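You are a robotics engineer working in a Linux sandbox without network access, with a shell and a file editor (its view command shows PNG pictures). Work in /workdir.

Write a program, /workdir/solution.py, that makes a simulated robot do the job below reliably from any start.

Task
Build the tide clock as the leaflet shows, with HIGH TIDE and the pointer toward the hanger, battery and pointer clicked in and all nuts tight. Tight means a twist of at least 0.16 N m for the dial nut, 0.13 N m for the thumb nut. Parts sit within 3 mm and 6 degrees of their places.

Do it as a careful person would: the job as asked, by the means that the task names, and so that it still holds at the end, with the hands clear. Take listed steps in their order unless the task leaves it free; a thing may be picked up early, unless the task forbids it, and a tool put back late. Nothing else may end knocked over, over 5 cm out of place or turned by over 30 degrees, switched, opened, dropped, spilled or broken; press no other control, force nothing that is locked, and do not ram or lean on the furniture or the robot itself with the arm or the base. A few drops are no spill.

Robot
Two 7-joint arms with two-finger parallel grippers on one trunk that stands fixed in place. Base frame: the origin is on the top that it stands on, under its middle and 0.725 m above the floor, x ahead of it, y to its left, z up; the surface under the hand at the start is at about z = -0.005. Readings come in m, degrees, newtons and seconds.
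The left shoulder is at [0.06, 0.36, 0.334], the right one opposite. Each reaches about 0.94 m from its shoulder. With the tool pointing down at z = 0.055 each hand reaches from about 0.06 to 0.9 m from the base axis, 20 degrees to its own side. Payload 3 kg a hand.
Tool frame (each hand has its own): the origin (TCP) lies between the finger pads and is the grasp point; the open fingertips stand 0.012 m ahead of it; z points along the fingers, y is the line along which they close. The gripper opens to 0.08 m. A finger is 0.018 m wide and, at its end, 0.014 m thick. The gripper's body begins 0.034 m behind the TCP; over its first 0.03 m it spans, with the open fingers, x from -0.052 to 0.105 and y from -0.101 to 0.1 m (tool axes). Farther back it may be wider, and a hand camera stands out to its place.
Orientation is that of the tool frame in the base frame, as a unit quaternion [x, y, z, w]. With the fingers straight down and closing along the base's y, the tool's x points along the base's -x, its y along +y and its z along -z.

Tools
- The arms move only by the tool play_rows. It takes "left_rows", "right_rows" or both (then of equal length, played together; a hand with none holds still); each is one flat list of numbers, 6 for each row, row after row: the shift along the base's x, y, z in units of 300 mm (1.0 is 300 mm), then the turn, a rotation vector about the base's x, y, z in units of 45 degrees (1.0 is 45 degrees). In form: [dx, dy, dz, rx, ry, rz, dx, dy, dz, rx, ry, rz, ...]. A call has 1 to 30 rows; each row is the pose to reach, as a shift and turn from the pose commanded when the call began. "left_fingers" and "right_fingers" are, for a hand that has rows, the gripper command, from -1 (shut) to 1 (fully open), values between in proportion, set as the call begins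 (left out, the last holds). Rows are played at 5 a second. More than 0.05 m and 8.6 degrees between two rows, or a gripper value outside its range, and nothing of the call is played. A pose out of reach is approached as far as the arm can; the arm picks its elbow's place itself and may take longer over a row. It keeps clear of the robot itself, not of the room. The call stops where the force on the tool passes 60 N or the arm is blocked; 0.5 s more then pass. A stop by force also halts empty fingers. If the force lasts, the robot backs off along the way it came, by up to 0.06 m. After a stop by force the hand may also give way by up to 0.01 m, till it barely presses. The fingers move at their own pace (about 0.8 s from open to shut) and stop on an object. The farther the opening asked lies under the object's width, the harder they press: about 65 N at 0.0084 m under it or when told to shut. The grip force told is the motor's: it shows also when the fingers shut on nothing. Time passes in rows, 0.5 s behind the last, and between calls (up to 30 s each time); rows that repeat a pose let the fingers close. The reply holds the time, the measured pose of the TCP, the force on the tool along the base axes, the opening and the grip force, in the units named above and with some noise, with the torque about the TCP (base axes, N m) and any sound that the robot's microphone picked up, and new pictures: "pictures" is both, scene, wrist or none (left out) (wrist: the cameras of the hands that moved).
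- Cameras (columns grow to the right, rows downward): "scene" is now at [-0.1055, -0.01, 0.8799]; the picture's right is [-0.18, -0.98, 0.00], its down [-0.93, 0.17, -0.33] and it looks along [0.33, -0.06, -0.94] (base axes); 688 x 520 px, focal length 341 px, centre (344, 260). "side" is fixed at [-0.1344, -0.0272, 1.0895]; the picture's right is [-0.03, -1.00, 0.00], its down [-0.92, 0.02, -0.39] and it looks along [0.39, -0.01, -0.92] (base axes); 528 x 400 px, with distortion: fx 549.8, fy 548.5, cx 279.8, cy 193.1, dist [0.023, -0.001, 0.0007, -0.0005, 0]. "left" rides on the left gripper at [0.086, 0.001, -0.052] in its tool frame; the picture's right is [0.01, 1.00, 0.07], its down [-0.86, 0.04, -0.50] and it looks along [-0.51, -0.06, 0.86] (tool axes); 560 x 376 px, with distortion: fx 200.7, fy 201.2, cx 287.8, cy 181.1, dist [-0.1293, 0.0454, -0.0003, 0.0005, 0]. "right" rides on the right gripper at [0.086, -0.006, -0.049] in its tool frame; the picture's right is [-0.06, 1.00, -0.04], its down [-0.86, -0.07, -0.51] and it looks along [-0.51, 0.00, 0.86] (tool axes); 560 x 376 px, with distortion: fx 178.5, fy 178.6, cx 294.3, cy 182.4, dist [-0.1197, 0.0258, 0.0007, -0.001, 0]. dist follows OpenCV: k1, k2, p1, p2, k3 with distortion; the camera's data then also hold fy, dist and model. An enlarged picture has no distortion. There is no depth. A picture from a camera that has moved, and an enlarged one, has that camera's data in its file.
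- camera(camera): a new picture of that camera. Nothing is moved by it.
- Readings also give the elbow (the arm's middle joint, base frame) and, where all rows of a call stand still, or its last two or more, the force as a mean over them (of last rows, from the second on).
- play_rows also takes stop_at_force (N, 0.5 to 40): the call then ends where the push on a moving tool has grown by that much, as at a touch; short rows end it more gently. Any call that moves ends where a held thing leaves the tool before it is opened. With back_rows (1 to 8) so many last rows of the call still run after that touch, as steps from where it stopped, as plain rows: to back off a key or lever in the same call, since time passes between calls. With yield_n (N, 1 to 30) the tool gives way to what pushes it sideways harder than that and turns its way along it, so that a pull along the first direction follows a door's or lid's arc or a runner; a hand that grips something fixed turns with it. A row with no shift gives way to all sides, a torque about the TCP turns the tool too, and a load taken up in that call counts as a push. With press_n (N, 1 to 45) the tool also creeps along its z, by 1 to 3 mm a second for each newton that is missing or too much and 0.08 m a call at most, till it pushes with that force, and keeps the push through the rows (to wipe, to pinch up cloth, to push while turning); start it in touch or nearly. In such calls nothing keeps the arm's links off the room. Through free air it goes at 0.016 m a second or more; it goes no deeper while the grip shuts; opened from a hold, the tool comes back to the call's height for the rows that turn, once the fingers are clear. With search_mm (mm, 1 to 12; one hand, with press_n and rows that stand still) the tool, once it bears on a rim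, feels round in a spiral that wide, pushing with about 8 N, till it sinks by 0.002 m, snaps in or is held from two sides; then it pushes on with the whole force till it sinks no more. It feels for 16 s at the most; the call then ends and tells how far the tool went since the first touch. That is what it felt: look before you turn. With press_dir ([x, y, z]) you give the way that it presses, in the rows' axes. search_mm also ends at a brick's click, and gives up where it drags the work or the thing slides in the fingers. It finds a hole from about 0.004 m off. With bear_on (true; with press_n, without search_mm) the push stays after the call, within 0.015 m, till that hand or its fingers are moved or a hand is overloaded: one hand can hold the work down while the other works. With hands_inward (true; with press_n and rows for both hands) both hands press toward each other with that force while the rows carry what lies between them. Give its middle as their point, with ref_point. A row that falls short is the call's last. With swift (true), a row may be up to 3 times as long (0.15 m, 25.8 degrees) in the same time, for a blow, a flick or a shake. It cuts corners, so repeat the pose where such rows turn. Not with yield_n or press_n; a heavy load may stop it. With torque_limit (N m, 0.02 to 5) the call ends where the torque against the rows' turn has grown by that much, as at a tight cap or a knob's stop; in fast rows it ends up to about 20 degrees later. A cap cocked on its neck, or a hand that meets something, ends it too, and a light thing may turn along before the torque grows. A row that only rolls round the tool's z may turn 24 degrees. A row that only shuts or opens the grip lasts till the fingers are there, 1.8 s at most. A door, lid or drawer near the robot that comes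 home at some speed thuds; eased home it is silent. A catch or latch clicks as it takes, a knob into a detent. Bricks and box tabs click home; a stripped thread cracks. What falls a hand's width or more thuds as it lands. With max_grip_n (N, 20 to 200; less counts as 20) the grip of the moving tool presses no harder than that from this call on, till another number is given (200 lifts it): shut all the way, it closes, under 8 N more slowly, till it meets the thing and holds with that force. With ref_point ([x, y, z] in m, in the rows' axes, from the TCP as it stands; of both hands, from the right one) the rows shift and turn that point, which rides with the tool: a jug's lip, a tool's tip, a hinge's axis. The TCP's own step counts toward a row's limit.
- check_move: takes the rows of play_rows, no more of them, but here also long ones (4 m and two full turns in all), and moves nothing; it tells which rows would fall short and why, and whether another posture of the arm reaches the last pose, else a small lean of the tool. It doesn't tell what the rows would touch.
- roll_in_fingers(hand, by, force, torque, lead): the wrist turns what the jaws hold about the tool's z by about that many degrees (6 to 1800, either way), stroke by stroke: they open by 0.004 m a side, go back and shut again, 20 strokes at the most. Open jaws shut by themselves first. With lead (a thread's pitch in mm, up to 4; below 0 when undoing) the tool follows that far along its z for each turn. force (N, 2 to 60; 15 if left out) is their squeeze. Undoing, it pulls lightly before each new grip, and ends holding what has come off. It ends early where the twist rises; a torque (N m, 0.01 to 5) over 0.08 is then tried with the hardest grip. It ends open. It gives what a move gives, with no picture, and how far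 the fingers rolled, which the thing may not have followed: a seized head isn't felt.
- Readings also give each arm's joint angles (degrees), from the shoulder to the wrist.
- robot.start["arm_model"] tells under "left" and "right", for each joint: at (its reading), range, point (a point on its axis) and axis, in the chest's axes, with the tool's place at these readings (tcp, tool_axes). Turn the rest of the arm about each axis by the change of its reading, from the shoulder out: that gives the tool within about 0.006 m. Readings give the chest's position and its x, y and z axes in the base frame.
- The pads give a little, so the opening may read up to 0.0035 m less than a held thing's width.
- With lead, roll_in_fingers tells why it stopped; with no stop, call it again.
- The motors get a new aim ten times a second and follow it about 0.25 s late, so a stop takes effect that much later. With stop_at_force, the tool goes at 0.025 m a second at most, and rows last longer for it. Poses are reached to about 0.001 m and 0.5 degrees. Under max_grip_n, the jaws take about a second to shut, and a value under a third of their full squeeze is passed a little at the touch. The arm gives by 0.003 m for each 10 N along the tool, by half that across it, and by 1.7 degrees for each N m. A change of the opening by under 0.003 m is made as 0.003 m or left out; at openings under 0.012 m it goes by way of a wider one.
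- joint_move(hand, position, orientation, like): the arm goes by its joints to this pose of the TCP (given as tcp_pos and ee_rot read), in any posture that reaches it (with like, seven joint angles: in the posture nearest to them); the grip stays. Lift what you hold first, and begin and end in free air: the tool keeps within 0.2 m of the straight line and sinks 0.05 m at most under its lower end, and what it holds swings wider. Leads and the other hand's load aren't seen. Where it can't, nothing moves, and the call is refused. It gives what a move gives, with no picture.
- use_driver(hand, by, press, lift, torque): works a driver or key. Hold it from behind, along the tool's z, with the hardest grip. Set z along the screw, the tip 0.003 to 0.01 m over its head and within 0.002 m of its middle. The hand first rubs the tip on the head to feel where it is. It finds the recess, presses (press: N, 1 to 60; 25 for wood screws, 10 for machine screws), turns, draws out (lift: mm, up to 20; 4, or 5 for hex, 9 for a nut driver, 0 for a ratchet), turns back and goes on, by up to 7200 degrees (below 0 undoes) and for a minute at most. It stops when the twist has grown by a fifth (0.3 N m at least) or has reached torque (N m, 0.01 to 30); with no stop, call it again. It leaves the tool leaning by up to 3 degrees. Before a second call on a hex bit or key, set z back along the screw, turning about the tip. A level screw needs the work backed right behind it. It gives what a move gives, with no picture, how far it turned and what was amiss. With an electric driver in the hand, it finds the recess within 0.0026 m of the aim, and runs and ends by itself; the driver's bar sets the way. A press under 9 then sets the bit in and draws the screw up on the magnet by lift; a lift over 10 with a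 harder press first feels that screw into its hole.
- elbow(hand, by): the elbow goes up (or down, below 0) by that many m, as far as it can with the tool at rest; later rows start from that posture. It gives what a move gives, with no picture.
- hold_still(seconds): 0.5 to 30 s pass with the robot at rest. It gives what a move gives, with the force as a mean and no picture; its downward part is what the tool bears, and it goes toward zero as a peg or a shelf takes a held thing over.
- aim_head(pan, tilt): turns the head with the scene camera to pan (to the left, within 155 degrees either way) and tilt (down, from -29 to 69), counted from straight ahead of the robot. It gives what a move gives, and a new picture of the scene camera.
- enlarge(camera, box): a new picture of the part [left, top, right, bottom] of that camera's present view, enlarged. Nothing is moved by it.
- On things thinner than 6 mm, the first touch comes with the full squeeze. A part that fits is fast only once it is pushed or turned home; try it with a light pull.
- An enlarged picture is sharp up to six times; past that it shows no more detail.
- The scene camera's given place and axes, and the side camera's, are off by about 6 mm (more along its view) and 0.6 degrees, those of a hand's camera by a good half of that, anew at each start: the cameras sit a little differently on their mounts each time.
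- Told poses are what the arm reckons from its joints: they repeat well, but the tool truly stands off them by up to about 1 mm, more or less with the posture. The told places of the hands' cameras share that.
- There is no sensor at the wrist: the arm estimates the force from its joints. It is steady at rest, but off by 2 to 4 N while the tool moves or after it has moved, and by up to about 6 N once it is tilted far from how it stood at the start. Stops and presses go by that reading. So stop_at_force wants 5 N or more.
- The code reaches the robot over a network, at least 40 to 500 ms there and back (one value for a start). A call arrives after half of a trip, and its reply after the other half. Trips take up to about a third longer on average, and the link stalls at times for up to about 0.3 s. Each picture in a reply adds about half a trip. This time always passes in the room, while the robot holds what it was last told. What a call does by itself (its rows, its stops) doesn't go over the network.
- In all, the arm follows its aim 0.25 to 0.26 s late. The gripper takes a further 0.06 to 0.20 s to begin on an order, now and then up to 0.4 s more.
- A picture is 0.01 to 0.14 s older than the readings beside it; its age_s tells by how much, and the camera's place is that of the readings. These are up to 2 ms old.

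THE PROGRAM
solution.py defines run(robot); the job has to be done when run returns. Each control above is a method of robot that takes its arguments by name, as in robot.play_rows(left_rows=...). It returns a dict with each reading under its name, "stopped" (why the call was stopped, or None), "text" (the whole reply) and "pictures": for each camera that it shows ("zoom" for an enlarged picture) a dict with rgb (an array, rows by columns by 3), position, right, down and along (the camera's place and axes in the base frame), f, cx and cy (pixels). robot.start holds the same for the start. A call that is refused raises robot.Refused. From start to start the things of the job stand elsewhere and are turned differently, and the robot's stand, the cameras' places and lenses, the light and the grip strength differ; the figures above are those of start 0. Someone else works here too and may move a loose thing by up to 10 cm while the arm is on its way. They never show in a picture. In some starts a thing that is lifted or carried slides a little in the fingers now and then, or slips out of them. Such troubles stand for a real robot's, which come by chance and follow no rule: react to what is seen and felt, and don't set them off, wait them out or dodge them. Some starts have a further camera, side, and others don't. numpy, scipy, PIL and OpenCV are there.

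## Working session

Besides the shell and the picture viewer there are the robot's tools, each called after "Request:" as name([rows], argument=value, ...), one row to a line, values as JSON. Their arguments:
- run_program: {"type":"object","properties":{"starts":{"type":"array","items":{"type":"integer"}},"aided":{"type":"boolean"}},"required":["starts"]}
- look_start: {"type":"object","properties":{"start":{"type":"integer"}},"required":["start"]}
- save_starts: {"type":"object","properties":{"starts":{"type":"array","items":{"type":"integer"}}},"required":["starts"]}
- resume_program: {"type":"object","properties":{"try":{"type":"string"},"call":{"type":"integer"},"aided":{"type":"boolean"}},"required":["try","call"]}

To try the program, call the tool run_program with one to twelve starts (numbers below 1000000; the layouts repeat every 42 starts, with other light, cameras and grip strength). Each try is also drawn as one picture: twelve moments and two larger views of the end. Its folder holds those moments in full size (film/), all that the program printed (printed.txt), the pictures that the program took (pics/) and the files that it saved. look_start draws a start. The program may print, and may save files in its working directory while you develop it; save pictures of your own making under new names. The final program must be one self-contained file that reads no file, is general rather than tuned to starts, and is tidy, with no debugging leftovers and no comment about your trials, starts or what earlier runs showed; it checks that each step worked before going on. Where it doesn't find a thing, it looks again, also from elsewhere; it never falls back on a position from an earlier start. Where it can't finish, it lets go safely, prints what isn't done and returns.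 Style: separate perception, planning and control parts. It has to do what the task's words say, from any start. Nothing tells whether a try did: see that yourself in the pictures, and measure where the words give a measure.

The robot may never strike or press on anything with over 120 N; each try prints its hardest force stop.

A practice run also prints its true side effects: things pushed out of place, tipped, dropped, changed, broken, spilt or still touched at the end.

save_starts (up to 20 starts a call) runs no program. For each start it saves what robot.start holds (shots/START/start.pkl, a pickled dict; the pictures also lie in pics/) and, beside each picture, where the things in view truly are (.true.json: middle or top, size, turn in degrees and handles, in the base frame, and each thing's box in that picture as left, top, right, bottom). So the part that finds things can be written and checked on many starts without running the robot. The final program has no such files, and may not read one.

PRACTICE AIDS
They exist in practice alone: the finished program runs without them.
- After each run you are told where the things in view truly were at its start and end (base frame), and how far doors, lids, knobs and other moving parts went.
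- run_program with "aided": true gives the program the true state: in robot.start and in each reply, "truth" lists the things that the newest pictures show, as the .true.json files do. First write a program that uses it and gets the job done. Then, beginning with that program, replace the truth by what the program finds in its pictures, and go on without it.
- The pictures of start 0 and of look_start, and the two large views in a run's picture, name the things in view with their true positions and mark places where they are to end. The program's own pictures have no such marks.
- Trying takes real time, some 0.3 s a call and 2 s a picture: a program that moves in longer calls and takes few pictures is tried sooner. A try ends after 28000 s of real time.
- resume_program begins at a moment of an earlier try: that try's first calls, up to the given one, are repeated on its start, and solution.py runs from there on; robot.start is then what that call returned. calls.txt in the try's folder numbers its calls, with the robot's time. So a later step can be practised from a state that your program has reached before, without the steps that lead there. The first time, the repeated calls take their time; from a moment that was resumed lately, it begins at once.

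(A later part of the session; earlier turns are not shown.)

```bash
cd /workdir && cat src/n_screw.py && ./lg 051_start113 170 290
```

```text
# ======================================================================================
# Control: screwing down a nut
# ======================================================================================

THREAD_PITCH, THREAD_LENGTH = 1.0 * MM, 12 * MM
PERCH = 2.2 * MM  # a nut that has landed this much too high perches on the thread's end, and will drop onto it
LAST_GAP = 0.6 * MM  # from this height above its seat a nut is turned in small steps
TIGHTENING_STEP, SMALL_STEP, LARGE_STEP, TIGHTENING_TURN = 10.0, 15.0, 150.0, 55.0
HOLDING_FORCES = {DIAL_NUT: (6.0, 12.0, 20.0), THUMB_NUT: (6.0, 20.0, 34.0, 44.0)}
MOST_TWIST = 0.45


class Screwing:
    """Screws down a nut that sits on its thread.

    Only the table's friction holds the clock. So it starts to turn along when the nut comes down on its seat,
    and from then on the hand presses it onto the table to get the nut tight.
    """

    def __init__(self, lookout, arm, seat, move):
        self.lookout, self.room, self.arm, self.seat, self.move = lookout, lookout.room, arm, seat, move
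        self.wide = move.width + SLACK_TO_TAKE
        usual_gap = (seat.landing - seat.place[2]) * self.room.size * MM
        if self.room.gap(seat) > usual_gap + PERCH:
            self.room.set_gap(seat, usual_gap)
        self.advance, self.first_gaps, self.idle_twists = 0.0, [self.room.gap(seat)], []
        self.span, self.opening, self.unloaded, self.gripped_at = 0.0, arm.opening, arm.force, arm.pose.p

    @property
    def point(self):
        """Where the tool holds the nut, by what was last seen of it."""
        return tool_pose(self.room.seated(self.seat), self.move.grip).p - UP * min(self.room.gap(self.seat), 0)

    def approach(self):
        arm, point = self.arm, self.point
        start = Pose(point, pointing_down(stroke_range(self.room, arm.hand, point, self.wide)[1]))
        if not arm.travel(start.raised(0.025), self.wide) or arm.feel_down(point[2] + 1 * MM):
            raise Setback(f"the {arm.hand} hand cannot get round the {self.seat.name}")

    def regrip(self):
        """Opens round the nut, rolls back by whole facets and shuts on it again."""
        arm = self.arm
        arm.ease_off()
        point = self.point if flat_distance(self.point, arm.pose.p) > 2.5 * MM else arm.pose.at_height(self.point[2]).p
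        low, high = stroke_range(self.room, arm.hand, point, self.wide)
        yaw = Posture(arm.hand, arm.aim).yaw
        back = max((high - yaw + 1) // 45 * 45, 0)
        arm.roll(back, self.wide, point)
        arm.set_fingers(0.0)
        self.span, self.opening, self.unloaded, self.gripped_at = yaw + back - low, arm.opening, arm.force, arm.pose.p
        if not self.move.fills(arm.opening) or self.span < SMALL_STEP:
            raise Setback(f"the {arm.hand} hand cannot turn the {self.seat.name}")

    def turn(self, angle):
        """Turns the hand clockwise; tells how far the clock went round with it, and whether the fingers slipped."""
        arm = self.arm
        arm.roll(-angle)
        along = self.lookout.watch_turning(arm, self.seat, angle)
        self.span -= angle
        self.advance += (angle - along) / 360 * THREAD_PITCH * self.room.size
        self.room.set_gap(self.seat, np.median(self.first_gaps) - self.advance)
        slipped = abs(arm.opening - self.opening) > 0.5 * MM
        if slipped:
            self.opening = arm.opening
        return along if along > 4.5 else 0.0, slipped

    def run_down(self):
        """Turns the nut, in smaller steps as it nears its seat; tells whether it came to hold against the hand."""
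        while self.advance < THREAD_LENGTH:
            if self.span < SMALL_STEP:
                self.regrip()
                self.first_gaps.append(self.lookout.gauge_nut(self.arm, self.seat) + self.advance)
                self.arm.bear_down(HOLDING_FORCES[self.seat.kind][0])
            turns_left = (self.room.gap(self.seat) - LAST_GAP) / THREAD_PITCH
            resisted = any(self.turn(min(self.span, np.clip(0.4 * 360 * turns_left, SMALL_STEP, LARGE_STEP))))
            self.idle_twists.append(self.arm.twist)
            if resisted:
                return True
        return False

    def tighten(self):
        """Turns the nut on, pressing harder each time the clock turns along; tells whether it held against the hand."""
        arm, forces = self.arm, list(HOLDING_FORCES[self.seat.kind])
        turned, resisted = 0.0, False
        while forces and turned < TIGHTENING_TURN:
            if self.span < TIGHTENING_STEP or np.linalg.norm(arm.pose.p - self.gripped_at) > 1.3 * MM:
                self.regrip()
            inward = (self.room.clock.body.pose.p - arm.pose.p) * (1, 1, 0) / (STUD_X * MM)
            arm.push(forces[0] * (0.2 * inward - UP), self.unloaded)
            along, slipped = self.turn(TIGHTENING_STEP)
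            if arm.twist - np.median(self.idle_twists) > MOST_TWIST and resisted:
                break
            turned += TIGHTENING_STEP - along
            resisted = resisted or slipped or along > 0
            if along:
                forces.pop(0)
        return resisted

    def run(self):
        """Tells whether the nut came tight."""
        if np.linalg.norm(self.arm.pose.p - self.point) > 0.008:
            self.approach()
        while self.run_down():
            if self.tighten():
                return True
        return False


172  206 >> study  dial    real294
175  212   find_again True dial [370.9 375.4 -5.6] yaw-105.8 sc0.93 ERR[-0.1 -0.6 0.4] y0.2
177  212   move right clock [ 53.3 -30.8   5. ] 420 pitch 0.0 cost1.21
177  212 >> take  dial   real301
181  218   triangulate dial [371.0 375.2 -6.0] yaw-105.8 d [0.2 -0.1 -0.4] sc0.76 n365 ERR[0.0 -0.8 -0.0] y0.2
181  218   triangulate dial [371.3 375.0 -5.9] yaw-105.8 d [0.3 -0.2 0.1] sc0.86 n177 ERR[0.3 -1.0 0.1] y0.2
185  224 >> bring_over  dial  real314
188  228   track_clock case [158.7 97.1 -5.7] yaw-9.9 d [0.2 0.1 -0.1] sc0.70 n199 ERR[0.2 -0.2 0.3] y0.1
188  228   track_clock case [158.7 97.1 -5.7] yaw-9.9 d [-0.1 -0.0 -0.1] sc0.79 n162 ERR[0.2 -0.2 0.3] y0.1
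189  228   line_up dial [159.6 97.3 74.8] yaw-8.0 tilt0.2 d [-0.3 0.1 0.1] sc0.81 n166 ERR[0.6 0.3 -0.2] y0.0
189  228   line_up movement [159.9 97.1 0.1] yaw-10.1 d [0.2 -0.4 -0.0] sc0.34 n38 ERR[1.2 0.3 0.1] y-0.1
189  228 >> lower_into  dial  real322
191  230   line_up dial [160.3 97.3 50.5] yaw-8.4 tilt0.2 d [0.3 -0.5 0.1] sc0.80 n164 ERR[0.3 0.3 -0.5] y-0.4
191  230   line_up movement [159.7 97.3 0.1] yaw-10.1 d [-0.0 -0.1 0.0] sc0.22 n5 ERR[1.1 0.6 0.1] y-0.1
195  238   line_up dial [160.1 98.0 25.6] yaw-8.3 tilt0.2 d [-0.0 0.2 -0.1] sc0.80 n151 ERR[0.1 0.0 -0.4] y-0.3
195  238   landed at 32.78 off [0.3 0.6 -0.2]
198  241 >> study  case   real345
201  243   find_again True case [158.5 97.6 -5.6] yaw-9.9 sc0.79 ERR[-0.1 0.3 0.4] y0.1
202  243   track_clock case [158.5 97.6 -5.8] yaw-9.9 d [-0.0 -0.1 -0.2] sc0.79 n418 ERR[-0.1 0.2 0.2] y0.1
202  243   track_clock case [158.4 97.2 -5.5] yaw-9.9 d [-0.1 -0.4 0.0] sc0.84 n188 ERR[-0.1 -0.2 0.5] y0.1
203  243   inspect dial [159.5 97.9 25.8] yaw-8.3 d [0.2 0.0 0.0] sc0.89 n182 ERR[-0.5 -0.1 -0.2] y-0.3
203  243 >> fit_part dial nut  real350
203  243 >> choose dial nut dial nut  real350
212  260 >> calibrate   real368
212  260 >> study  case     real368
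215  264   find_again True case [151.9 95.3 -5.6] yaw-10.0 sc0.76 ERR[-6.6 -2.0 0.4] y-0.0
215  264 >> study  case     real372
218  268   find_again True case [154.8 101.5 -5.6] yaw-10.0 sc0.77 ERR[-3.7 4.2 0.4] y-0.0
218  268 >> study  case     real378
221  274   find_again True case [160.9 97.6 -5.6] yaw-10.5 sc0.77 ERR[2.4 0.3 0.4] y-0.5
221  274 >> study  case     real385
227  281   find_again False case [160.9 97.6 -5.6] yaw-10.5 sc0.77 ERR[2.4 0.3 0.4] y-0.5
228  281   find_again False case [160.9 97.6 -5.6] yaw-10.5 sc0.77 ERR[2.4 0.3 0.4] y-0.5
231  287   find_again True case [164.2 91.7 -5.6] yaw-10.7 sc0.66 ERR[5.7 -5.7 0.4] y-0.7
238  298   calib left [0.0 0.0 0.0] [0. 0. 0.] size0.9507 level-5.6 ['0.70', '0.52', '0.60', '0.75', '0.73', '0.70', '0.51', '0.23'] ERR[-0.2 -2.2 4.5] y-0.5
238  298 PRINT Setback: the case does not stand where the hand felt it
238  298 >> free_hands  real416
241  302 >> survey  real418
255  314   seen case [158.6 97.0 -5.6] yaw-9.7 sc0.77 ERR[0.1 -0.3 0.4] y0.3
255  314   seen ring [358.9 -325.6 -5.6] yaw146.5 sc0.85 ERR[-0.1 0.4 0.4] y0.5
255  314   seen pointer [195.2 -246.8 0.1] yaw135.5 sc0.54 ERR[21.5 27.6 6.1] y175.5
255  314   seen thumb nut [305.9 -177.9 -5.6] yaw0.0 sc0.88 ERR[-0.1 0.1 0.4]
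255  314   seen thumb nut [306.2 -9.4 -5.6] yaw0.0 sc0.88 ERR[-0.8 -0.4 0.4]
255  314   seen dial nut [113.2 -119.2 -5.6] yaw0.0 sc0.87 ERR[0.2 -0.2 0.4]
255  314   seen rest [241.6 297.7 -5.6] yaw85.9 sc0.81 
255  314 >> fit_part dial nut  real443
255  314 >> choose dial nut dial nut  real443
255  314 >> calibrate   real444
255  314 >> study  case     real444
258  326   find_again True case [151.8 95.1 -5.6] yaw-10.1 sc0.76 ERR[-6.7 -2.2 0.4] y-0.1
258  326 >> study  case     real456
261  331   find_again True case [154.7 101.4 -5.6] yaw-10.0 sc0.77 ERR[-3.8 4.1 0.4] y-0.0
261  331 >> study  case     real462
264  336   find_again True case [161.0 97.4 -5.6] yaw-10.6 sc0.77 ERR[2.4 0.0 0.4] y-0.6
264  336 >> study  case     real468
270  344   find_again False case [161.0 97.4 -5.6] yaw-10.6 sc0.77 ERR[2.4 0.0 0.4] y-0.6
271  344   find_again False case [161.0 97.4 -5.6] yaw-10.6 sc0.77 ERR[2.4 0.0 0.4] y-0.6
274  350   find_again True case [164.0 91.4 -5.6] yaw-10.6 sc0.67 ERR[5.5 -5.9 0.4] y-0.6
281  361   calib left [0.0 0.0 0.0] [0. 0. 0.] size0.9507 level-5.6 ['0.72', '0.53', '0.60', '0.72', '0.72', '0.71', '0.52', '0.26'] ERR[-0.4 -2.5 3.1] y-0.4
281  361 PRINT Setback: the case does not stand where the hand felt it
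281  361 >> free_hands  real502
284  364 >> survey  real505
```

```bash
cd /workdir && cat src/m_look.py
```

```text
# ======================================================================================
# Control: looking
# ======================================================================================

HEAD_TILES = list(itertools.product(((-0.1, 0.36), (0.26, 0.78)), ((-0.68, 0.08), (-0.08, 0.64))))
OUT_OF_THE_HEADS_SIGHT = [(0.19, -0.47), (0.33, -0.54), (0.11, 0.0), (0.19, 0.47), (0.33, 0.54)]
SEARCH_DISC = Shape().circle(100, 0, 16).tube(0, 100, 0, 1)


class Lookout:
    """Takes the pictures that keep the room's map true, and lets one arm at a time into the room.

    doubts are sightings that led to nothing. handled counts, by kind, the things that were gripped but are not
    in the clock, and so may have tipped over or fallen onto something.
    """

    def __init__(self, robot, room, arms):
        self.robot, self.room, self.arms = robot, room, arms
        self.head = None
        self.doubts = []
        self.handled = Counter()

    def colours(self, camera, view, screens=()):
        room = self.room
        places = room.table.places(0.008)
        places = places[view.shows(view.project(places))]
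        for body in room.obstacles:
            places = places[body.distance(places + UP * 0.002) > 0.012]
        if len(places) > 20:
            camera.tone = main_tone(tones(view.sample(view.project(places))), camera.tone)
        tone = main_tone(tones(view.smooth[::8, ::8]).reshape(-1, 3)) if camera.tone is None else camera.tone
        return Colours(view, tone, [*room.fixtures, *screens])

    def missing(self, kind):
        wanted = 1 if kind is REST else sum(seat.kind is kind and seat not in self.room.fitted for seat in SEATS)
        return wanted - sum(thing.kind is kind for thing in self.room.loose)

    def gather(self, pictures):
        """Adds the missing loose things that some pictures show, the large ones first and tipped ones last."""
        room, places = self.room, self.room.table.places(0.003)
        places = places[room.leaflet.distance(places + UP * 0.002) > 0.01]
        rounds = [(kind, [kind], 0.5) for kind in KINDS] + [(kind, kind.tipped, 0.6) for kind in self.handled if kind.tipped]
        for kind, lies, least in rounds:
            if self.missing(kind) <= 0:
                continue
            seen = [thing for colours in pictures for thing in spot(kind, lies, colours, places, room.size)]
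            for thing, doubt in itertools.product(seen, self.doubts):
                if doubt.kind is kind and flat_distance(doubt.body.pose.p, thing.body.pose.p) < 0.02:
                    thing.score *= 0.85
            while self.missing(kind) > 0 and (best := surest(seen, least)):
                room.loose.append(best)
                seen = [thing for thing in seen if flat_distance(thing.body.pose.p, best.body.pose.p) > 0.015]
                for colours in pictures:
                    colours.hide(best.body)

    def find_clock(self, overview):
        """Finds the case, with whatever is in it, from the head; at first its size is open, too."""
        room = self.room
        kind, sizes = (room.clock.kind, [room.size]) if room.clock else (CASE, [1.0, 0.9, 0.95, 1.05, 1.1])
        seen = []
        for place in overview.peaks(kind.shape, room.table.places(0.006), sizes[0], 3):
            colours = self.colours(self.head, self.head.look(ORIGIN, place[None], 0.15))
            for size in sizes:
                seen += [(thing, colours.view) for thing in spot(kind, [kind], colours, patch(place, 0.021, 0.003), size, 1)]
            if surest((thing for thing, _ in seen), 0.75):
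                break
        clock = surest(thing for thing, _ in seen)
        if not clock and self.handled:
            clock = room.clock  # a lost part may be covering it; a hand looks at it again before anything is put in
        if not clock:
            raise Setback("the case is not to be seen")
        if not room.clock:
            clock.body = fit(clock.body, [dict(seen)[clock]], freedom(yaw=3, size=0.03), reach=(2, 1, 0.6)).body
        room.clock, room.size = clock, clock.body.size

    def survey(self):
        """Maps the table anew from the head, with both arms out of the way."""
        room = self.room
        for arm in self.arms.values():
            arm.park()
        if not self.head:
            self.head = Camera(self.robot, "scene", self.robot.aim_head(pan=0, tilt=69)["pictures"]["scene"], ORIGIN)
        overview = self.colours(self.head, self.head.look(ORIGIN))
        if not room.leaflet:
            room.leaflet = find_leaflet(overview, room.table)
            overview.hide(room.leaflet)
        self.find_clock(overview)
        room.loose = []
        self.gather([self.colours(self.head, self.head.look(ORIGIN, lattice(xs, ys, room.level)), [room.clock.body])
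                     for xs, ys in HEAD_TILES])

    def search_table(self, kind):
        """Looks over the table with the hands' cameras until a missing thing turns up."""
        room = self.room
        places = np.vstack([[(x, y, room.level) for x, y in OUT_OF_THE_HEADS_SIGHT],
                            *(lattice((0.05, 0.22, 0.39, 0.56), y, room.level) for y in np.arange(-0.54, 0.55, 0.18))])
        for place in places[room.table.covers(places, -0.04)]:
            if any(fixture.distance(place[None] + UP * 0.01)[0] < 0 for fixture in room.fixtures):
                continue
            arm = self.use(nearer_hand(place))
            disc = Body(SEARCH_DISC, Pose(place))
            if self.hover_over(arm, disc, arm.aim):
                self.gather([self.colours(arm.camera, arm.look(disc.edges, 0.02), room.screens())])
            if any(thing.kind is kind for thing in room.loose):
                return

    def look_round(self, arm, place, span):
        """Slanting views from two sides of all that lies within a span of a place."""
        disc, views = Body(SEARCH_DISC, Pose(place).raised(0.04)), []
        middle = bearing(place - SHOULDERS[arm.hand]) + MIDDLE_TWIST[arm.hand]
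        for twist in (70, -70):
            if self.hover_over(arm, disc, Pose(place, pointing_down(middle + twist)), slant=25):
                views.append(arm.look(disc.pose.apply(around(span, 0)), 0.02))
        return views

    def spot_on(self, hosts, arm, views, kind, likely, place, span):
        """The best sighting of a part that may lie on some bodies; its twin, if that is in the clock, does not count."""
        twins = [self.room.seated(seat) for seat in self.room.fitted if seat.kind is kind]
        colours = self.colours(arm.camera, views[0], twins)
        thing = spot_perched(kind, colours, views[1], Ground(self.room.level, hosts), likely, place, span)
        if any((np.abs(thing.body.pose.p - twin.pose.p) < (0.04, 0.04, 0.006)).all() for twin in twins):
            thing.score = 0.0
        return thing

    def search_tops(self, seat):
        """Looks for a part that a hand has lost on the clock, and on the other large things, and gives it if it is there."""
        room, kind = self.room, seat.kind
        span, landed = 0.075 + 0.8 * kind.shape.radius * MM, room.seated(seat).at_height(room.height(seat.landing))
        hosts = [thing.body for thing in room.things if thing.kind is not kind and thing.body.radius > 0.055]
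        for host, arm in itertools.product(hosts, sorted(self.arms.values(), key=lambda arm: arm.parked)):
            views = self.look_round(self.use(arm.hand), host.pose.p, span) if arm.calibrated else []
            if len(views) == 2 and (thing := self.spot_on(hosts, arm, views, kind, landed, host.pose.p, span)).score > 0.55:
                return thing
        return None

    def find(self, seat):
        """The loose thing that is to go into a seat."""
        def known(least=0.0):
            return surest((thing for thing in self.room.loose if thing.kind is seat.kind), least)

        if seat.kind in self.handled and not known(0.7) and (perched := self.search_tops(seat)):
            self.room.loose = [thing for thing in self.room.loose if thing is not known()] + [perched]
            return perched
        if not known():
            self.search_table(seat.kind)
        if not known():
            raise Setback(f"the {seat.name} is nowhere to be seen")
        return known()

    def use(self, hand):
        """Gives the room to one arm."""
        arm = self.arms[hand]
        for other in self.arms.values():
            if other is not arm:
                other.park()
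        if not arm.calibrated:
            self.calibrate(arm)
        return arm

    def hover_over(self, arm, body, like, opening=None, distance=None, slant=0):
        bulk = replace(arm.bulk, opening=opening or arm.opening)
        poses = viewpoints(self.room, arm.hand, arm.camera, body, like, bulk, distance, slant)
        return any(arm.travel(pose, opening) for pose in itertools.islice(poses, 10))

    def find_again(self, arm, thing, view, span, least):
        """Tells whether a view shows a thing within a span of its known place with some score, and notes where."""
        room = self.room
        colours = self.colours(arm.camera, view, room.screens(thing))
        kind = thing.kind if arm.calibrated else replace(thing.kind, heights=(0, -7, 7, -14, 14))
        lies = [kind, *kind.tipped] if kind in self.handled else [kind]
        seen = spot(kind, lies, colours, patch(thing.body.pose.at_height(room.level).p, span, 0.003), room.size, 2)
        found = surest([*seen, confirm(kind, colours, thing.body, (-3, 0, 3) if thing.lie.symmetry else (0,))], least)
        if found:
            thing.body, thing.score = found.body, found.score
        return bool(found)

    def tell_lie(self, arm, thing, from_above):
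        """Settles, with a second look from aside, on which face and on what a thing lies; tells whether it is there."""
        room, kind, place = self.room, thing.kind, thing.body.pose.at_height(self.room.level).p
        if not self.hover_over(arm, thing.body, arm.aim, distance=0.13 + thing.body.radius, slant=50):
            return False
        from_aside = arm.look(thing.body.edges, 0.016)
        colours, places = self.colours(arm.camera, from_above, room.screens(thing)), patch(place, 0.012, 0.003)
        lies = [replace(lie, heights=(height,)) for lie in (kind, *kind.tipped) for height in lie.heights]
        bodies = [seen.body for lie in lies for seen in spot(kind, [lie], colours, places, room.size, 1)]
        views = [from_above, from_aside]
        flat = best_fit(bodies or [thing.body], views, freedom(z=0.5 * MM, yaw=3), colours.screens, SIGHT_REACH)
        found = Thing(kind, flat.body, flat.score(), thing.perched and not bodies)
        if found.score < 0.7:
            perched = self.spot_on(room.screens(thing), arm, views, kind, thing.body, place, 0.024)
            found = perched if perched.score > found.score + 0.1 else found
        if found.score > 0.4:
            thing.body, thing.perched = found.body, found.perched
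        return found.score > 0.5

    def study(self, arm, thing, like, opening=None, distance=None):
        """Looks down on a thing from close by, following it if it has been moved, and returns that view."""
        slant = 0
        for _ in range(4):
            if not self.hover_over(arm, thing.body, like, opening, distance, slant):
                break
            view = arm.look(thing.body.edges, 0.022)
            there = not thing.perched and self.find_again(arm, thing, view, 0.021, 0.45 if thing.kind.symmetry else 0.6)
            if thing.kind in self.handled and self.tell_lie(arm, thing, view) or there:
                return view
            if not self.find_again(arm, thing, arm.look(), 0.135, 0.53):
                if slant:
                    break
                slant, distance = 30, 0.24
        self.doubts.append(thing)
        raise Setback(f"the {thing.kind.name} does not show where it was seen")

    def place_neighbours(self, arm, thing):
        """Makes the places of the loose things close beside a thing exact."""
        room = self.room
        for other in room.loose:
            if other is not thing and other.body.distance(thing.body.edges).min() < 0.02:
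                colours = self.colours(arm.camera, arm.look(other.body.edges, 0.016), room.screens(other))
                found = confirm(other.kind, colours, other.body, (-4, 0, 4) if other.lie.symmetry else (0,))
                if found.score > 0.65:
                    other.body = found.body

    def touch_rim(self, arm):
        """The height at which the shut fingers meet the case's rim, or what lies on it, and that height in the drawing."""
        room = self.room
        drawn = max([RIM_HEIGHT, *(seat.place[2] + seat.kind.shape.height for seat in room.fitted if seat.kind in (DIAL, RING))])
        yaw = room.clock.body.pose.yaw
        for angle in sorted((90, 270, 45, 135, 225, 315), key=lambda angle: abs(wrap(angle + yaw, 180)), reverse=True):
            point = room.clock.body.to_room(67 * heading(angle) + UP * drawn)
            for pose in poses_to_press(room, arm.hand, point, yaw + angle + vec(0, 180)):
                if arm.travel(pose.raised(0.018), 0.0) and arm.feel_down(pose.p[2] - 0.018):
                    return arm.pose.p[2] - FINGERTIP, drawn
        raise Setback(f"the {arm.hand} hand did not meet the case's rim")

    def calibrate(self, arm):
        """Finds how a hand's camera truly sits, and the table's height and the parts' size, on the case."""
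        room, clock = self.room, self.room.clock
        known, views, sightings = clock.body.pose.p, [], []
        middle = bearing(known - SHOULDERS[arm.hand]) + MIDDLE_TWIST[arm.hand]
        sense = np.sign(Posture(arm.hand, arm.aim).twist) or 1
        for twist, distance in ((110, None), (20, 0.16), (-70, 0.24), (-130, 0.16)):
            views.append(self.study(arm, clock, Pose(known, pointing_down(middle + sense * twist)), 0.0, distance))
            sightings.append(clock.body)
            clock.body = clock.body.at_height(room.level)
        found = fit_camera(sightings, views, room.level, 0.004)
        if not found:
            raise Setback("the pictures of the case do not agree")
        clock.body = found.body
        touched, drawn = self.touch_rim(arm)
        arm.rise()
        found = fit_camera(sightings, [*views, arm.look(clock.body.edges, 0.006)], touched - drawn * found.body.size * MM, 0.0)
        measured = any(other.calibrated for other in self.arms.values())
        if not found or measured and abs(found.body.pose.p[2] - room.level) > 4 * MM:
            raise Setback("the case does not stand where the hand felt it")
        offset = found.body.pose.p - known
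        if measured or np.linalg.norm(offset) > 0.04:
            offset = offset * (0, 0, 1)
        room.correct(offset, found.body.size)
        self.head.error = self.head.error + np.r_[offset @ self.head.mount.R, 0, 0, 0]
        clock.body, arm.camera.error, arm.calibrated = found.body, found.camera_error, True

    def fix_clock(self, view, screens, by_movement=False):
        """Makes the clock's place exact by the edges of the case alone, or of the movement alone."""
        room, clock = self.room, self.room.clock
        pieces = [replace(clock.body, shape=CASE.shape), *(room.seated(seat) for seat in SEATS if seat in room.fitted)]
        guide, turns = (pieces.pop(1), [0]) if by_movement else (pieces.pop(0), [0, -1.5, 1.5])
        found = best_fit([guide.swung(angle) for angle in turns], [view], freedom(xy=0.6 * MM, z=0.5 * MM, yaw=max(turns) / 2),
                         [*screens, *pieces], CLOSE_REACH, bias=0.12)
        if found.score() > 0.45:
            exact = view.slide(found.body, guide.pose.p[2]).pose @ guide.pose.inverse() @ clock.body.pose
            clock.body = clock.body.at(Pose.upright(exact.p, exact.yaw))

    def track_clock(self, arm, screens=()):
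        """Tells whether the clock is still about where it was, and notes its exact place."""
        clock = self.room.clock
        view = arm.look(clock.body.edges, 0.006)
        body = search(clock.body, view, 3 * MM, (0, -2, 2), screens, cells=4)
        found = fit(body, [view], freedom(z=1 * MM, yaw=2), screens)
        if found.score() < 0.4 and found.share() < 0.47:
            return False
        clock.body = view.slide(found.body, self.room.level)
        self.fix_clock(view, screens)
        return True

    def line_up(self, arm, seat):
        """Measures, in one picture, how the load sits in the fingers and where that stands which is to take it."""
        room, carried, tool = self.room, arm.carried, arm.pose
        view = arm.look(np.vstack([carried.edges, room.seated(seat).edges]), 0.008)
        view.screens, screens = [arm.fingers], [room.clock.body]
        turning = 3 * bool(seat.kind.symmetry)
        found = fit(carried, [view], freedom(xy=0.4 * MM, z=0.5 * MM, tilt=0.5, yaw=turning), screens, CLOSE_REACH, tool.p)
        if found.score() < 0.7:
            guesses = [search(carried, view, 6 * MM, screens=screens), *slides(carried, tool)]
            slid = best_fit(guesses, [view], freedom(xy=1.5 * MM, z=2 * MM, tilt=3, yaw=turning), screens, pivot=tool.p)
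            found = slid if slid.score() > found.score() + 0.1 else found
        if found.score() < 0.35:
            return False
        arm.load.body = carried.at(tool.inverse() @ found.body.pose)
        if found.body.pose.p[2] > room.height(seat.entry):
            self.fix_clock(view, [found.body], seat.on_shaft)
        return True

    def inspect(self, arm, seat):
        """Looks at a part in the clock, from several sides if need be, and notes how it sits or that it is not there."""
        room = self.room
        for aside in (0, 90, -180):
            self.study(arm, room.clock, arm.aim.nudged(vec(0, 0, 0, 0, 0, aside)))
            self.track_clock(arm, [room.seated(seat)])
            part, screens = room.seated(seat), [room.clock_without(seat)]
            view = arm.look(part.edges, 0.01)
            turns = sorted(range(-18, 19, 3), key=abs) if seat.kind.symmetry else [0]
            found = fit(search(part, view, 3 * MM, turns, screens, cells=6), [view], freedom(z=0.7 * MM, yaw=max(turns)), screens)
            if found.score() > 0.4 and flat_distance(found.body.pose.p, part.pose.p) < 3.5 * MM:
                return room.build_in(seat, view.slide(found.body, part.pose.p[2]))
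        room.build_in(seat, None)
        raise Setback(f"the {seat.name} is not in its place")

    def watch_turning(self, arm, seat, most):
        """How far the clock has turned with the nut that the hand is on, in degrees clockwise."""
        room, clock = self.room, self.room.clock
        body, nut = room.clock_without(seat), room.seated(seat)
        view = arm.look(body.edges, 0.004)
        turns = {0.0, likeliest_turn(body, nut.pose.p, np.arange(4, -most - 6, -1.0), view, [nut])}
        found = max((fit(body.swung(angle, nut.pose.p), [view], freedom(z=1 * MM, yaw=2), [nut], reach)
                     for angle in turns for reach in (WIDE_REACH, CLOSE_REACH)), key=Fit.score)
        if found.share() < 0.3:
            raise Setback("the clock has moved away under the hand")
        clock.body = clock.body.at(view.slide(found.body, room.level).pose)
        return wrap(body.pose.yaw - found.body.pose.yaw)

    def gauge_nut(self, arm, seat):
        """How far the nut between the fingers seems to stand above its seat."""
        room = self.room
        nut, known = room.seated(seat), room.clock_without(seat)
        view = arm.look(nut.edges, 0.016)
        clock = fit(known, [view], freedom(xy=1 * MM), [nut], CLOSE_REACH).body
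        guesses = [nut.shifted(clock.pose.p - known.pose.p + UP * rise) for rise in vec(0, -1, 1) * MM]
        found = best_fit(guesses, [view], freedom(xy=0.0, z=1 * MM), [clock], reach=(0.5, 0.3, 0.2))
        return room.gap(seat) + found.body.pose.p[2] - nut.pose.p[2]
```

```bash
cd /workdir && cat src/d_fit.py && ./lg 051_start113 0 60 && ./lg 051_start71 0 2000 | grep calib
```

```text
# ======================================================================================
# Perception: fitting a model's edges to pictures
# ======================================================================================

# How far edges are looked for, in mm, round by round.
SIGHT_REACH, WIDE_REACH, CLOSE_REACH = (1.5, 0.8, 0.5), (1.5, 0.8, 0.4, 0.25), (0.8, 0.4, 0.25)


def camera_pose(picture):
    axes = np.c_[picture["right"], picture["down"], picture["along"]]
    return Pose(vec(*picture["position"]), Rotation.from_matrix(axes).as_matrix())


class View:
    """An undistorted picture with its camera.

    error is the camera's offset from its told place, and screens are bodies that ride before its lens.
    """

    def __init__(self, picture, error, screens=()):
        self.screens = screens
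        self.rgb = np.ascontiguousarray(picture["rgb"])
        self.told = camera_pose(picture)
        self.focal = float(picture["f"])
        self.centre = vec(picture["cx"], picture["cy"]) - 0.5
        self.smooth = cv2.GaussianBlur(self.rgb.astype(np.float32), (0, 0), 0.8)
        self.correct(error)

    def correct(self, error):
        self.pose = self.told @ Pose(error[:3], turn(error[3:]))

    def project(self, points):
        local = self.pose.local(points)
        return local[..., :2] / np.maximum(local[..., 2:], 1e-3) * self.focal + self.centre

    def pixels_per_metre(self, points):
        return self.focal / np.maximum(self.pose.local(points)[..., 2], 1e-3)

    def shows(self, pixels, border=2):
        rows, columns = self.rgb.shape[:2]
        return ((pixels[..., 0] >= border) & (pixels[..., 0] < columns - 1 - border)
                & (pixels[..., 1] >= border) & (pixels[..., 1] < rows - 1 - border))

    def sample(self, pixels):
        grid = pixels.reshape(len(pixels), -1, 2).astype(np.float32)
        colours = cv2.remap(self.smooth, grid, None, cv2.INTER_LINEAR, borderMode=cv2.BORDER_REPLICATE)
        return colours.reshape(pixels.shape[:-1] + (3,))

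    def slide(self, body, z):
        """A body moved along the line of sight until it stands at height z."""
        ray = body.pose.p - self.pose.p
        return body.shifted(ray * (z - body.pose.p[2]) / ray[2])

    def sees(self, points, bodies):
        """Which points lie in the picture and behind none of the bodies."""
        free = self.shows(self.project(points))
        for body in (*self.screens, *bodies):
            free &= ~body.shape.hides(body.to_drawing(points), body.to_drawing(self.pose.p))
        return free


def contrast(before, after):
    """Step between two colours against their brightness; a change of hue counts more than a shadow."""
    step = after - before
    grey = step.mean(axis=-1)
    tint = step - grey[..., None]
    return np.sqrt(grey ** 2 + 2.0 * (tint ** 2).sum(axis=-1)), (before + after).mean(axis=-1) / 2 + 30.0


class Trace:
    """The visible edge samples of a body in one view."""

    def __init__(self, body, view, screens):
        self.view = view
        drawn = body.shape.outline(body.to_drawing(view.pose.p))
        room = body.to_room(drawn)
        self.index = np.flatnonzero(view.sees(room, [body, *screens]))
        self.drawn, room = drawn[self.index], room[self.index]
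        self.pixels = view.project(room)
        ahead = room + body.shape.tangents[self.index] @ body.pose.R.T * 1e-4
        self.along = unit(view.project(ahead) - self.pixels)
        self.across = self.along[:, ::-1] * (1, -1)
        self.density = view.pixels_per_metre(room)

    def shift(self, body):
        """How far each sample moves across its edge, in pixels, with the body at another place."""
        return ((self.view.project(body.to_room(self.drawn)) - self.pixels) * self.across).sum(axis=1)

    def support(self, pixels, width):
        """Mean evidence of edges for each set of sample places in pixels (sets by samples by 2)."""
        def strength(direction):
            step, level = contrast(self.view.sample(pixels - direction * width),
                                   self.view.sample(pixels + direction * width))
            return step / level
        evidence = np.maximum(strength(self.across) - strength(self.along), 0)
        return (evidence / (evidence + 0.12) * self.view.shows(pixels)).mean(axis=1)

    def nearest_edges(self, reach):
        """Offset in pixels from each sample to its likeliest edge within reach, and the trust in it."""
        spread = np.maximum(reach * self.density, 1.0)[:, None]
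        half = int(min(2.5 * spread.max(), 45)) + 3
        steps = np.arange(-half, half + 1)
        line = self.pixels[:, None] + self.across[:, None] * steps[:, None]
        profile = np.mean([self.view.sample(line + self.along[:, None] * k) for k in (-3, -1.5, 0, 1.5, 3)], axis=0)
        slope, level = contrast(profile[:, :-2], profile[:, 2:])
        left, middle, right = slope[:, :-2], slope[:, 1:-1], slope[:, 2:]
        peak = (middle >= left) & (middle > right) & self.view.shows(line[:, 2:-2])
        place = steps[2:-2] + 0.5 * (right - left) / np.maximum(2 * middle - left - right, 1e-6) * peak
        strength = (middle / level[:, 1:-1]) ** 2
        clear = peak * strength / (strength + 0.07 ** 2)
        trust = clear * np.exp(-0.5 * (place / spread) ** 2)
        best = (np.arange(len(trust)), (trust * strength ** 0.15).argmax(axis=1))
        return place[best], trust[best]


@dataclass
class Fit:
    body: Body
    camera_error: np.ndarray
    telling: np.ndarray
    trust: np.ndarray

    def share(self):
        """Share of the visible edge samples that the pictures bear out."""
        return float(self.trust.mean()) if len(self.trust) >= 4 else 0.0

    def score(self):
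        """The share, or less if the telling edges are missing."""
        telling = self.trust[self.telling]
        return min(self.share(), 2 * float(telling.mean())) if len(telling) > 12 else self.share()


def support(body, view, shifts=np.zeros((1, 3)), blur=0.8 * MM, screens=()):
    """The evidence in a view for the edges of a body, give or take a blur, after each of some shifts."""
    trace = Trace(body, view, screens)
    if len(trace.index) < 8:
        return np.zeros(len(shifts))
    return trace.support(view.project(body.to_room(trace.drawn) + shifts[:, None]), max(1.5, blur * trace.density.mean()))


def search(body, view, span, turns=(0,), screens=(), cells=10):
    """The place within span in the level plane, and among some turns, where most edges are met."""
    shifts = patch(np.zeros(3), span, span / cells)
    best, found = 0.0, body
    for turned in map(body.swung, turns):
        evidence = support(turned, view, shifts, 0.8 * span / cells, screens)
        if evidence.max() > best:
            best, found = evidence.max(), turned.shifted(shifts[evidence.argmax()])
    return found


def likeliest_turn(body, pivot, angles, view, screens):
    """The turn of a body about an upright line at which most edges are met."""
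    return max(angles, key=lambda angle: support(body.swung(angle, pivot), view, screens=screens)[0])


def freedom(xy=0.01, z=0.0, tilt=0.0, yaw=0.0, size=0.0):
    """How far a fit may take a body from the guess (standard deviations)."""
    return vec(xy, xy, z, tilt, tilt, yaw, size)


def fit(body, views, free, screens=(), reach=WIDE_REACH, pivot=None, camera=None):
    """Shifts a body, and turns it about a pivot or else its origin, until its edges lie on those of the views.

    camera, as (error, freedom), lets the error shared by the views be solved along with it.
    """
    error, camera_free = camera or (np.zeros(6), np.zeros(6))
    sigma = np.r_[free, camera_free]
    active = np.flatnonzero(sigma)
    state = np.zeros(13)

    def placed(at):
        if camera:
            for view in views:
                view.correct(error + at[7:])
        return body.nudged(at, pivot)

    for radius in np.repeat(reach, 2) * MM:
        now = placed(state)
        traces = [t for t in (Trace(now, view, screens) for view in views) if len(t.index)]
        if not traces:
            return Fit(now, error, np.zeros(0, bool), np.zeros(0))
        offset, trust = map(np.concatenate, zip(*(t.nearest_edges(radius) for t in traces)))
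        noise = np.concatenate([np.maximum(radius * t.density, 1.0) for t in traces])
        slopes = []
        for k in active:
            probe = placed(state + np.eye(13)[k] * sigma[k] * 0.01)
            slopes.append(np.concatenate([t.shift(probe) for t in traces]) / 0.01)
        slopes = np.array(slopes).T
        step = np.zeros(len(active))
        for _ in range(4):
            weight = trust / (noise ** 2 + 4 * (offset - slopes @ step) ** 2)
            step = np.linalg.solve(slopes.T @ (slopes * weight[:, None]) + np.eye(len(active)),
                                   slopes.T @ (weight * offset) - state[active] / sigma[active])
        state[active] += step * sigma[active]
    telling = np.concatenate([body.shape.telling[t.index] for t in traces])
    return Fit(placed(state), error + state[7:], telling, trust)


def best_fit(guesses, *args, bias=0.0, **options):
    """The best of the fits that begin at some guesses; that of the first guess counts for bias more."""
    fits = [fit(guess, *args, **options) for guess in guesses]
    return max(fits, key=lambda found: found.score() + bias * (found is fits[0]))


  2    2 >> survey  real2
 16   10   seen case [156.6 85.4 -5.0] yaw-9.8 sc0.86 ERR[-1.9 -11.9 1.0] y0.2
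 16   10   seen ring [357.2 -337.1 -5.0] yaw146.5 sc0.86 ERR[-1.8 -11.1 1.0] y0.5
 16   10   seen dial [368.6 362.4 -5.0] yaw-105.5 sc0.85 ERR[-2.4 -13.6 1.0] y0.5
 16   10   seen movement [343.6 155.6 -5.0] yaw28.3 sc0.79 ERR[-1.6 -11.7 1.0] y0.3
 16   10   seen battery [239.5 280.8 -5.0] yaw-94.3 sc0.84 ERR[-0.5 -10.2 -5.3] y-1.3 truetilt11
 16   10   seen pointer [171.6 -286.4 -5.0] yaw-40.4 sc0.76 ERR[-1.9 -12.0 1.0] y-0.4
 16   10   seen thumb nut [304.2 -189.4 -5.0] yaw0.0 sc0.88 ERR[-1.8 -11.4 1.0]
 16   10   seen thumb nut [304.5 -20.9 -5.0] yaw0.0 sc0.88 ERR[-2.5 -11.9 1.0]
 16   10   seen dial nut [111.5 -130.7 -5.0] yaw0.0 sc0.87 ERR[-1.5 -11.7 1.0]
 16   10   seen rest [239.2 286.3 -5.0] yaw83.8 sc0.80 
 16   10 >> fit_part movement  real37
 16   10 >> choose movement movement  real37
 16   10 >> calibrate   real38
 16   10 >> study  case     real38
 20   31   find_again True case [151.6 98.5 -5.0] yaw-9.8 sc0.84 ERR[-6.9 1.2 1.0] y0.2
 20   31 >> study  case     real56
 23   36   find_again True case [156.5 90.5 -5.0] yaw-10.1 sc0.83 ERR[-2.0 -6.8 1.0] y-0.1
 23   36 >> study  case     real64
 26   43   find_again True case [165.2 98.8 -5.0] yaw-9.9 sc0.86 ERR[6.7 1.5 1.0] y0.1
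 26   43 >> study  case     real71
 30   48   find_again True case [163.1 102.0 -5.0] yaw-9.9 sc0.83 ERR[4.5 4.7 1.0] y0.1
 39   65   calib right [-2.7 4.6 3.1] [-0.19 -0.2  -0.04] size0.9507 level-5.6 ['0.82', '0.83', '0.83', '0.85', '0.86', '0.83', '0.83', '0.88'] ERR[-0.2 -0.4 0.4] y0.0
 41   65 >> study  movement    real97
 44   70   find_again True movement [345.4 167.2 -5.6] yaw28.2 sc0.81 ERR[0.2 -0.1 0.4] y0.2
 46   70   move right clock [ 0  0 28] 195 pitch 0.0 cost0.06
 46   70 >> take  movement   real104
 52   81   triangulate movement [345.5 167.3 -4.9] yaw28.1 d [0.1 0.0 0.7] sc0.71 n343 ERR[0.3 -0.1 1.1] y0.1
 52   81   triangulate movement [345.8 167.4 -5.2] yaw28.1 d [0.3 0.2 -0.3] sc0.84 n184 ERR[0.6 0.1 0.8] y0.1
 56   87 >> bring_over  movement  real122
 59   90   track_clock case [158.2 96.6 -5.6] yaw-9.9 d [-0.1 -0.3 -0.0] sc0.88 n197 ERR[-0.3 -0.8 0.4] y0.1
 59   90   track_clock case [158.2 96.6 -5.6] yaw-9.9 d [0.0 0.0 -0.0] sc0.88 n197 ERR[-0.3 -0.8 0.4] y0.1
 60   90   line_up movement [159.3 95.9 73.6] yaw-9.9 tilt0.4 d [0.2 -0.1 -0.5] sc0.77 n120 ERR[-0.4 -0.9 0.6] y0.1
 60   90   line_up case [158.2 96.5 -5.7] yaw-10.0 d [0.0 -0.0 -0.1] sc0.91 n124 ERR[-0.3 -0.8 0.3] y0.0
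 60   90 >> lower_into  movement  real127
 16   10 >> calibrate   real40
 41   66   calib right [-1.1 0.1 -0.2] [ 0.13 -0.13  0.25] size0.9580 level-5.5 ['0.86', '0.85', '0.83', '0.83', '0.87', '0.86', '0.85', '0.88'] ERR[-0.5 0.0 0.5] y-0.2
252  274 >> calibrate   real416
274  307   calib left [-1.6 0.7 -2.5] [-0.06  0.02  0.01] size0.9562 level-5.5 ['0.87', '0.84', '0.82', '0.82', '0.83', '0.86', '0.84', '0.86'] ERR[0.3 0.1 0.5] y0.0
```

```bash
cd /workdir && grep -n "def fit_camera" -B1 -A32 src/*.py; cat dev/st.py; cat dev/sh.py; ./lf 051_start113 212 240; ls runs/051_start113/pics | sed -n 1,400p | awk -F_ '$1>=212 && $1<=240' | tr '\n' ' '; grep -n "calib" -B3 -A22 dev/hooks.py
```

```text
src/e_spot.py-217-
src/e_spot.py:218:def fit_camera(sightings, views, level, doubt):
src/e_spot.py-219-    """Fits a body that stands at a level, give or take doubt, together with the error of the camera that saw it.
src/e_spot.py-220-
src/e_spot.py-221-    The sightings are the body as it seemed to stand in the first views. Gives None if a view disagrees.
src/e_spot.py-222-    """
src/e_spot.py-223-    rows = [np.c_[np.eye(3), -view.told.R] for view, _ in zip(views, sightings)] + [np.diag([0, 0, 3, 0.3, 0.3, 0.2])]
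src/e_spot.py-224-    goals = [body.pose.p for body in sightings] + [vec(0, 0, 3 * level, 0, 0, 0)]
src/e_spot.py-225-    x, y, _, *shift = np.linalg.lstsq(np.vstack(rows), np.concatenate(goals), rcond=None)[0]
src/e_spot.py-226-    body = sightings[0].at(Pose(vec(x, y, level), sightings[0].pose.R))
src/e_spot.py-227-    found = fit(body, views, freedom(z=doubt, yaw=3, size=0.02), reach=(5, 3, 2, 1.2, 0.7, 0.4),
src/e_spot.py-228-                camera=(np.r_[shift, 0, 0, 0], vec(0.004, 0.004, 0.006, 0.4, 0.4, 0.4)))
src/e_spot.py-229-    worst = min(fit(found.body, [view], freedom(xy=0.2 * MM), reach=(0.6,)).score() for view in views)
src/e_spot.py-230-    return found if worst > 0.45 else None
src/e_spot.py-231-
src/e_spot.py-232-
src/e_spot.py-233-def find_leaflet(colours, table):
src/e_spot.py-234-    """The leaflet, which stands near the middle of the table's far edge."""
src/e_spot.py-235-    places = table.pose.apply(lattice(table.depth / 2 - np.arange(0.05, 0.24, 0.008), np.arange(-0.3, 0.3, 0.008), 0))
src/e_spot.py-236-    trials = [(colours.match(LEAFLET.paints, places, yaw, size), yaw, size)
src/e_spot.py-237-              for yaw in table.pose.yaw - 90 + np.arange(-12, 13, 2) for size in (0.92, 0.96, 1.0, 1.04, 1.08)]
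src/e_spot.py-238-    scores, yaw, size = max(trials, key=lambda trial: trial[0].max())
src/e_spot.py-239-    rough = Body(LEAFLET, Pose.upright(places[scores.argmax()], yaw), size)
src/e_spot.py-240-    return fit(rough, [colours.view], freedom(yaw=3, size=0.03), reach=(8, 5, 3)).body
src/e_spot.py-241-
src/e_spot.py-242-
from lib import *
def consts():
    G=globals(); C={'robot':None}
    for k,o in G.items():
        if isinstance(o,type): C[k]=o
    for k in (CASE,*KINDS): C['kind '+k.name]=k; C['shape '+k.name]=k.shape
    for k in KINDS:
        for i,l in enumerate(k.tipped): C['lie%d '%i+k.name]=l.shape
    for s in SEATS: C['seat '+s.name]=s
    return C
def restore(run,n):
    C=consts()
    class U(pickle.Unpickler):
        def persistent_load(s,k): return C[k]
    return U(open(f'/workdir/runs/{run}/state_{n}.pkl','rb')).load()
def pics(run):
    """my call number -> (camera, file)"""
    ns=[(int(l.split()[0]),l.split()[-1]) for l in open(f'/workdir/runs/{run}/log.txt') if '. enlarge' in l]
    fs=sorted(glob.glob(f'/workdir/runs/{run}/pics/*zoom.png'),key=lambda f:int(os.path.basename(f).split('_')[0]))
    assert len(ns)==len(fs),(len(ns),len(fs))
    return {n:(c,f) for (n,c),f in zip(ns,fs)}
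def getview(run,n,B):
    c,f=pics(run)[n]; cam=B.lookout.head if c=='scene' else B.arms[c].camera
    v=View(loadpic(f),cam.error); v.n=n
    v.tool=v.told@cam.mount.inverse(); v.screens=[]
    if c!='scene':
        w=[float(l.split(' w')[1].split()[0]) for l in open(f'/workdir/runs/{run}/log.txt') if ' Tz ' in l and int(l.split()[0])<n and l.split()[4]==c[0]][-1]
        v.screens=[Body(draw_fingers(round(w)),v.tool)]
    return v
def truths(run,n,s):
    T=pickle.load(open(f'/workdir/runs/{run}/truth.pkl','rb'))[n]
    return [truebody(t,s) for t in T if t['name'] in NAMES]
import sys; sys.path.insert(0,'/workdir/dev')
from st import *
def pic(r,n):
    f=glob.glob(f'/workdir/runs/{r}/ov_{n:03d}_*.jpg')
    return np.array(Image.open(f[0])) if f else loadpic(pics(r)[n][1])['rgb']
A=[a.split(':') for a in sys.argv[1:]]
sheet([pic(r,int(n)) for r,n in A],cols=3,cell=(480,330),labels=sys.argv[1:])
212  260   . joint r 0 [399.6 -359.8 529.9] F [-1.4 3.8 -1.9] Tz -0.01 w10.4 
212  260 >> calibrate   real368
212  260 >> study  case     real368
213  260   . check left ok
214  264   . l 13 [223.0 119.2 149.4] F [-0.8 0.2 0.8] Tz -0.07 w0.0 
215  264   find_again True case [151.9 95.3 -5.6] yaw-10.0 sc0.76 ERR[-6.6 -2.0 0.4] y-0.0
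215  264 >> study  case     real372
216  264   . check left ok
217  268   . l 13 [184.1 61.2 105.3] F [0.3 1.4 -0.2] Tz -0.04 w0.0 
218  268   find_again True case [154.8 101.5 -5.6] yaw-10.0 sc0.77 ERR[-3.7 4.2 0.4] y-0.0
218  268 >> study  case     real378
219  268   . check left ok
220  274   . l 17 [140.9 102.4 302.5] F [-1.0 1.8 -2.7] Tz -0.09 w0.0 
221  274   find_again True case [160.9 97.6 -5.6] yaw-10.5 sc0.77 ERR[2.4 0.3 0.4] y-0.5
221  274 >> study  case     real385
222  276   . elbow l 0 [140.8 102.2 302.1] F [-0.8 1.2 -2.7] Tz -0.06 w0.0 left hand out of reach, : row 1
223  276   . check left ok
224  278   . l 7 [147.7 107.7 226.6] F [-0.5 0.4 -1.1] Tz -0.25 w0.0 
225  280   . l 9 [157.2 114.8 127.8] F [-0.6 1.8 1.1] Tz -0.03 w0.0 
226  281   . l 1 [157.1 114.9 127.7] F [-0.4 2.0 1.4] Tz -0.04 w0.0 
227  281   find_again False case [160.9 97.6 -5.6] yaw-10.5 sc0.77 ERR[2.4 0.3 0.4] y-0.5
228  281   find_again False case [160.9 97.6 -5.6] yaw-10.5 sc0.77 ERR[2.4 0.3 0.4] y-0.5
229  281   . check left ok
230  287   . l 9 [222.6 62.4 260.5] F [-0.5 0.4 -1.5] Tz -0.21 w0.0 
231  287   find_again True case [164.2 91.7 -5.6] yaw-10.7 sc0.66 ERR[5.7 -5.7 0.4] y-0.7
232  287   . check left ok
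233  291   . l 6 [195.0 41.4 82.5] F [0.1 0.6 0.5] Tz -0.18 w0.0 
234  292   . l 1 [195.2 41.8 72.0] F [-0.8 0.4 1.3] Tz -0.18 w0.0 
235  296   . l 25 [195.4 41.8 49.9] F [-0.7 1.3 1.0] Tz -0.03 w0.0 stopped in row 17 (left hand): FORCE
236  297   . l 1 [195.6 41.5 49.7] F [-1.8 2.5 8.0] Tz -0.05 w0.0 
237  298   . l 2 [195.4 42.1 82.6] F [0.0 0.2 -0.4] Tz -0.14 w0.0 
238  298   calib left [0.0 0.0 0.0] [0. 0. 0.] size0.9507 level-5.6 ['0.70', '0.52', '0.60', '0.75', '0.73', '0.70', '0.51', '0.23'] ERR[-0.2 -2.2 4.5] y-0.5
238  298 PRINT Setback: the case does not stand where the hand felt it
238  298 >> free_hands  real416
239  300   . l 1 [195.3 42.8 82.8] F [0.5 -0.2 -0.6] Tz -0.16 w0.0 
240  301   . l 1 [195.4 42.8 82.8] F [0.7 0.0 -0.6] Tz -0.15 w10.1 
215_zoom.json 215_zoom.png 216_zoom.json 216_zoom.png 218_zoom.json 218_zoom.png 222_zoom.json 222_zoom.png 229_zoom.json 229_zoom.png 230_zoom.json 230_zoom.png 231_zoom.json 231_zoom.png 80-                    th=a[2]; L(' ',name,r,show(th.body),'sc%.2f'%th.score,err(th.body,a[3].n)); save(name,[x for x in F if x[0].body is th.body] or F[-1:])
81-                if name=='gather':
82-                    for th in a[0].room.things: L('  seen',show(th.body),'sc%.2f'%th.score,err(th.body))
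83:                if name=='calibrate':
84:                    L('  calib',a[1].hand,f3(a[1].camera.error[:3]),np.round(a[1].camera.error[3:],2),'size%.4f level%.1f'%(a[0].room.size,a[0].room.level*1e3),['%.2f'%x[0].score() for x in F[-8:]],err(a[0].room.clock.body)); save(name,[x for x in F if len(x[1])>2][-1:])
85-                if name=='choose' and r: m=r[0]; L('  move',m.hand,'clock' if m.into_clock else 'table',np.round(m.grip.spot,1),m.grip.yaw,'pitch',m.grip.pitch,'cost%.2f'%m.cost)
86-                if name in('gauge_nut','watch_turning','tighten','push_home'): L('  =',name,r if r is None or isinstance(r,(bool,np.bool_)) else '%.2f'%(r*(1e3 if name=='gauge_nut' else 1)))
87-                if name=='run_down': L('  = run_stroke',r,'gap %.2f'%(a[0].room.gap(a[0].seat)*1e3))
88-                if name=='lower_into' and a[1].load: L('  landed at %.2f'%a[0].room.clock.body.to_drawing(a[1].carried.pose.p)[2],'off',f3(a[1].carried.pose.p-a[0].room.seated(a[2]).pose.p))
89-                if name=='fit_part': del fits[:]
90-        if isinstance(owner,dict): owner[name]=w
91-        else: setattr(owner,name,w)
92-    proxy=Proxy()
93-    def consts():
94-        C={'robot':proxy}
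95-        for k,o in G.items():
96-            if isinstance(o,type) and o.__module__==G['Pose'].__module__: C[k]=o
97-        for k in (G['CASE'],*G['KINDS']): C['kind '+k.name]=k; C['shape '+k.name]=k.shape
98-        for k in G['KINDS']:
99-            for i,l in enumerate(k.tipped): C['lie%d '%i+k.name]=l.shape
100-        for s in G['SEATS']: C['seat '+s.name]=s
101-        return C
102-    def restore(path):
103-        C=consts()
104-        class U(pickle.Unpickler):
105-            def persistent_load(s,k): return C[k]
106-        N[0]=int(path.split('_')[-1][:-4]); return U(open(path,'rb')).load()
--
108-    for n in('track_clock','line_up','inspect','watch_turning','gauge_nut','tell_lie'): hook(G['Lookout'],n,'fits')
109-    hook(G,'triangulate','fits')
110-    for n in('find_again','gather'): hook(G['Lookout'],n,'')
111:    for n in('survey','search_table','calibrate','study'): hook(G['Lookout'],n,'step')
112-    for n in('fit_part','choose','take','set_down','bring_over','lower_into','press_in','push_home','straighten','free_hands'):
113-        if hasattr(G['Builder'],n): hook(G['Builder'],n,'step')
114-    for n in('run','run_down','tighten'): hook(G['Screwing'],n,'step')
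115-    try: main(proxy)
116-    except Exception: L(traceback.format_exc()); P(traceback.format_exc()[-250:])
117-    L('END real%.0f'%(time.time()-t0)); pickle.dump(TR,open('truth.pkl','wb'))
```

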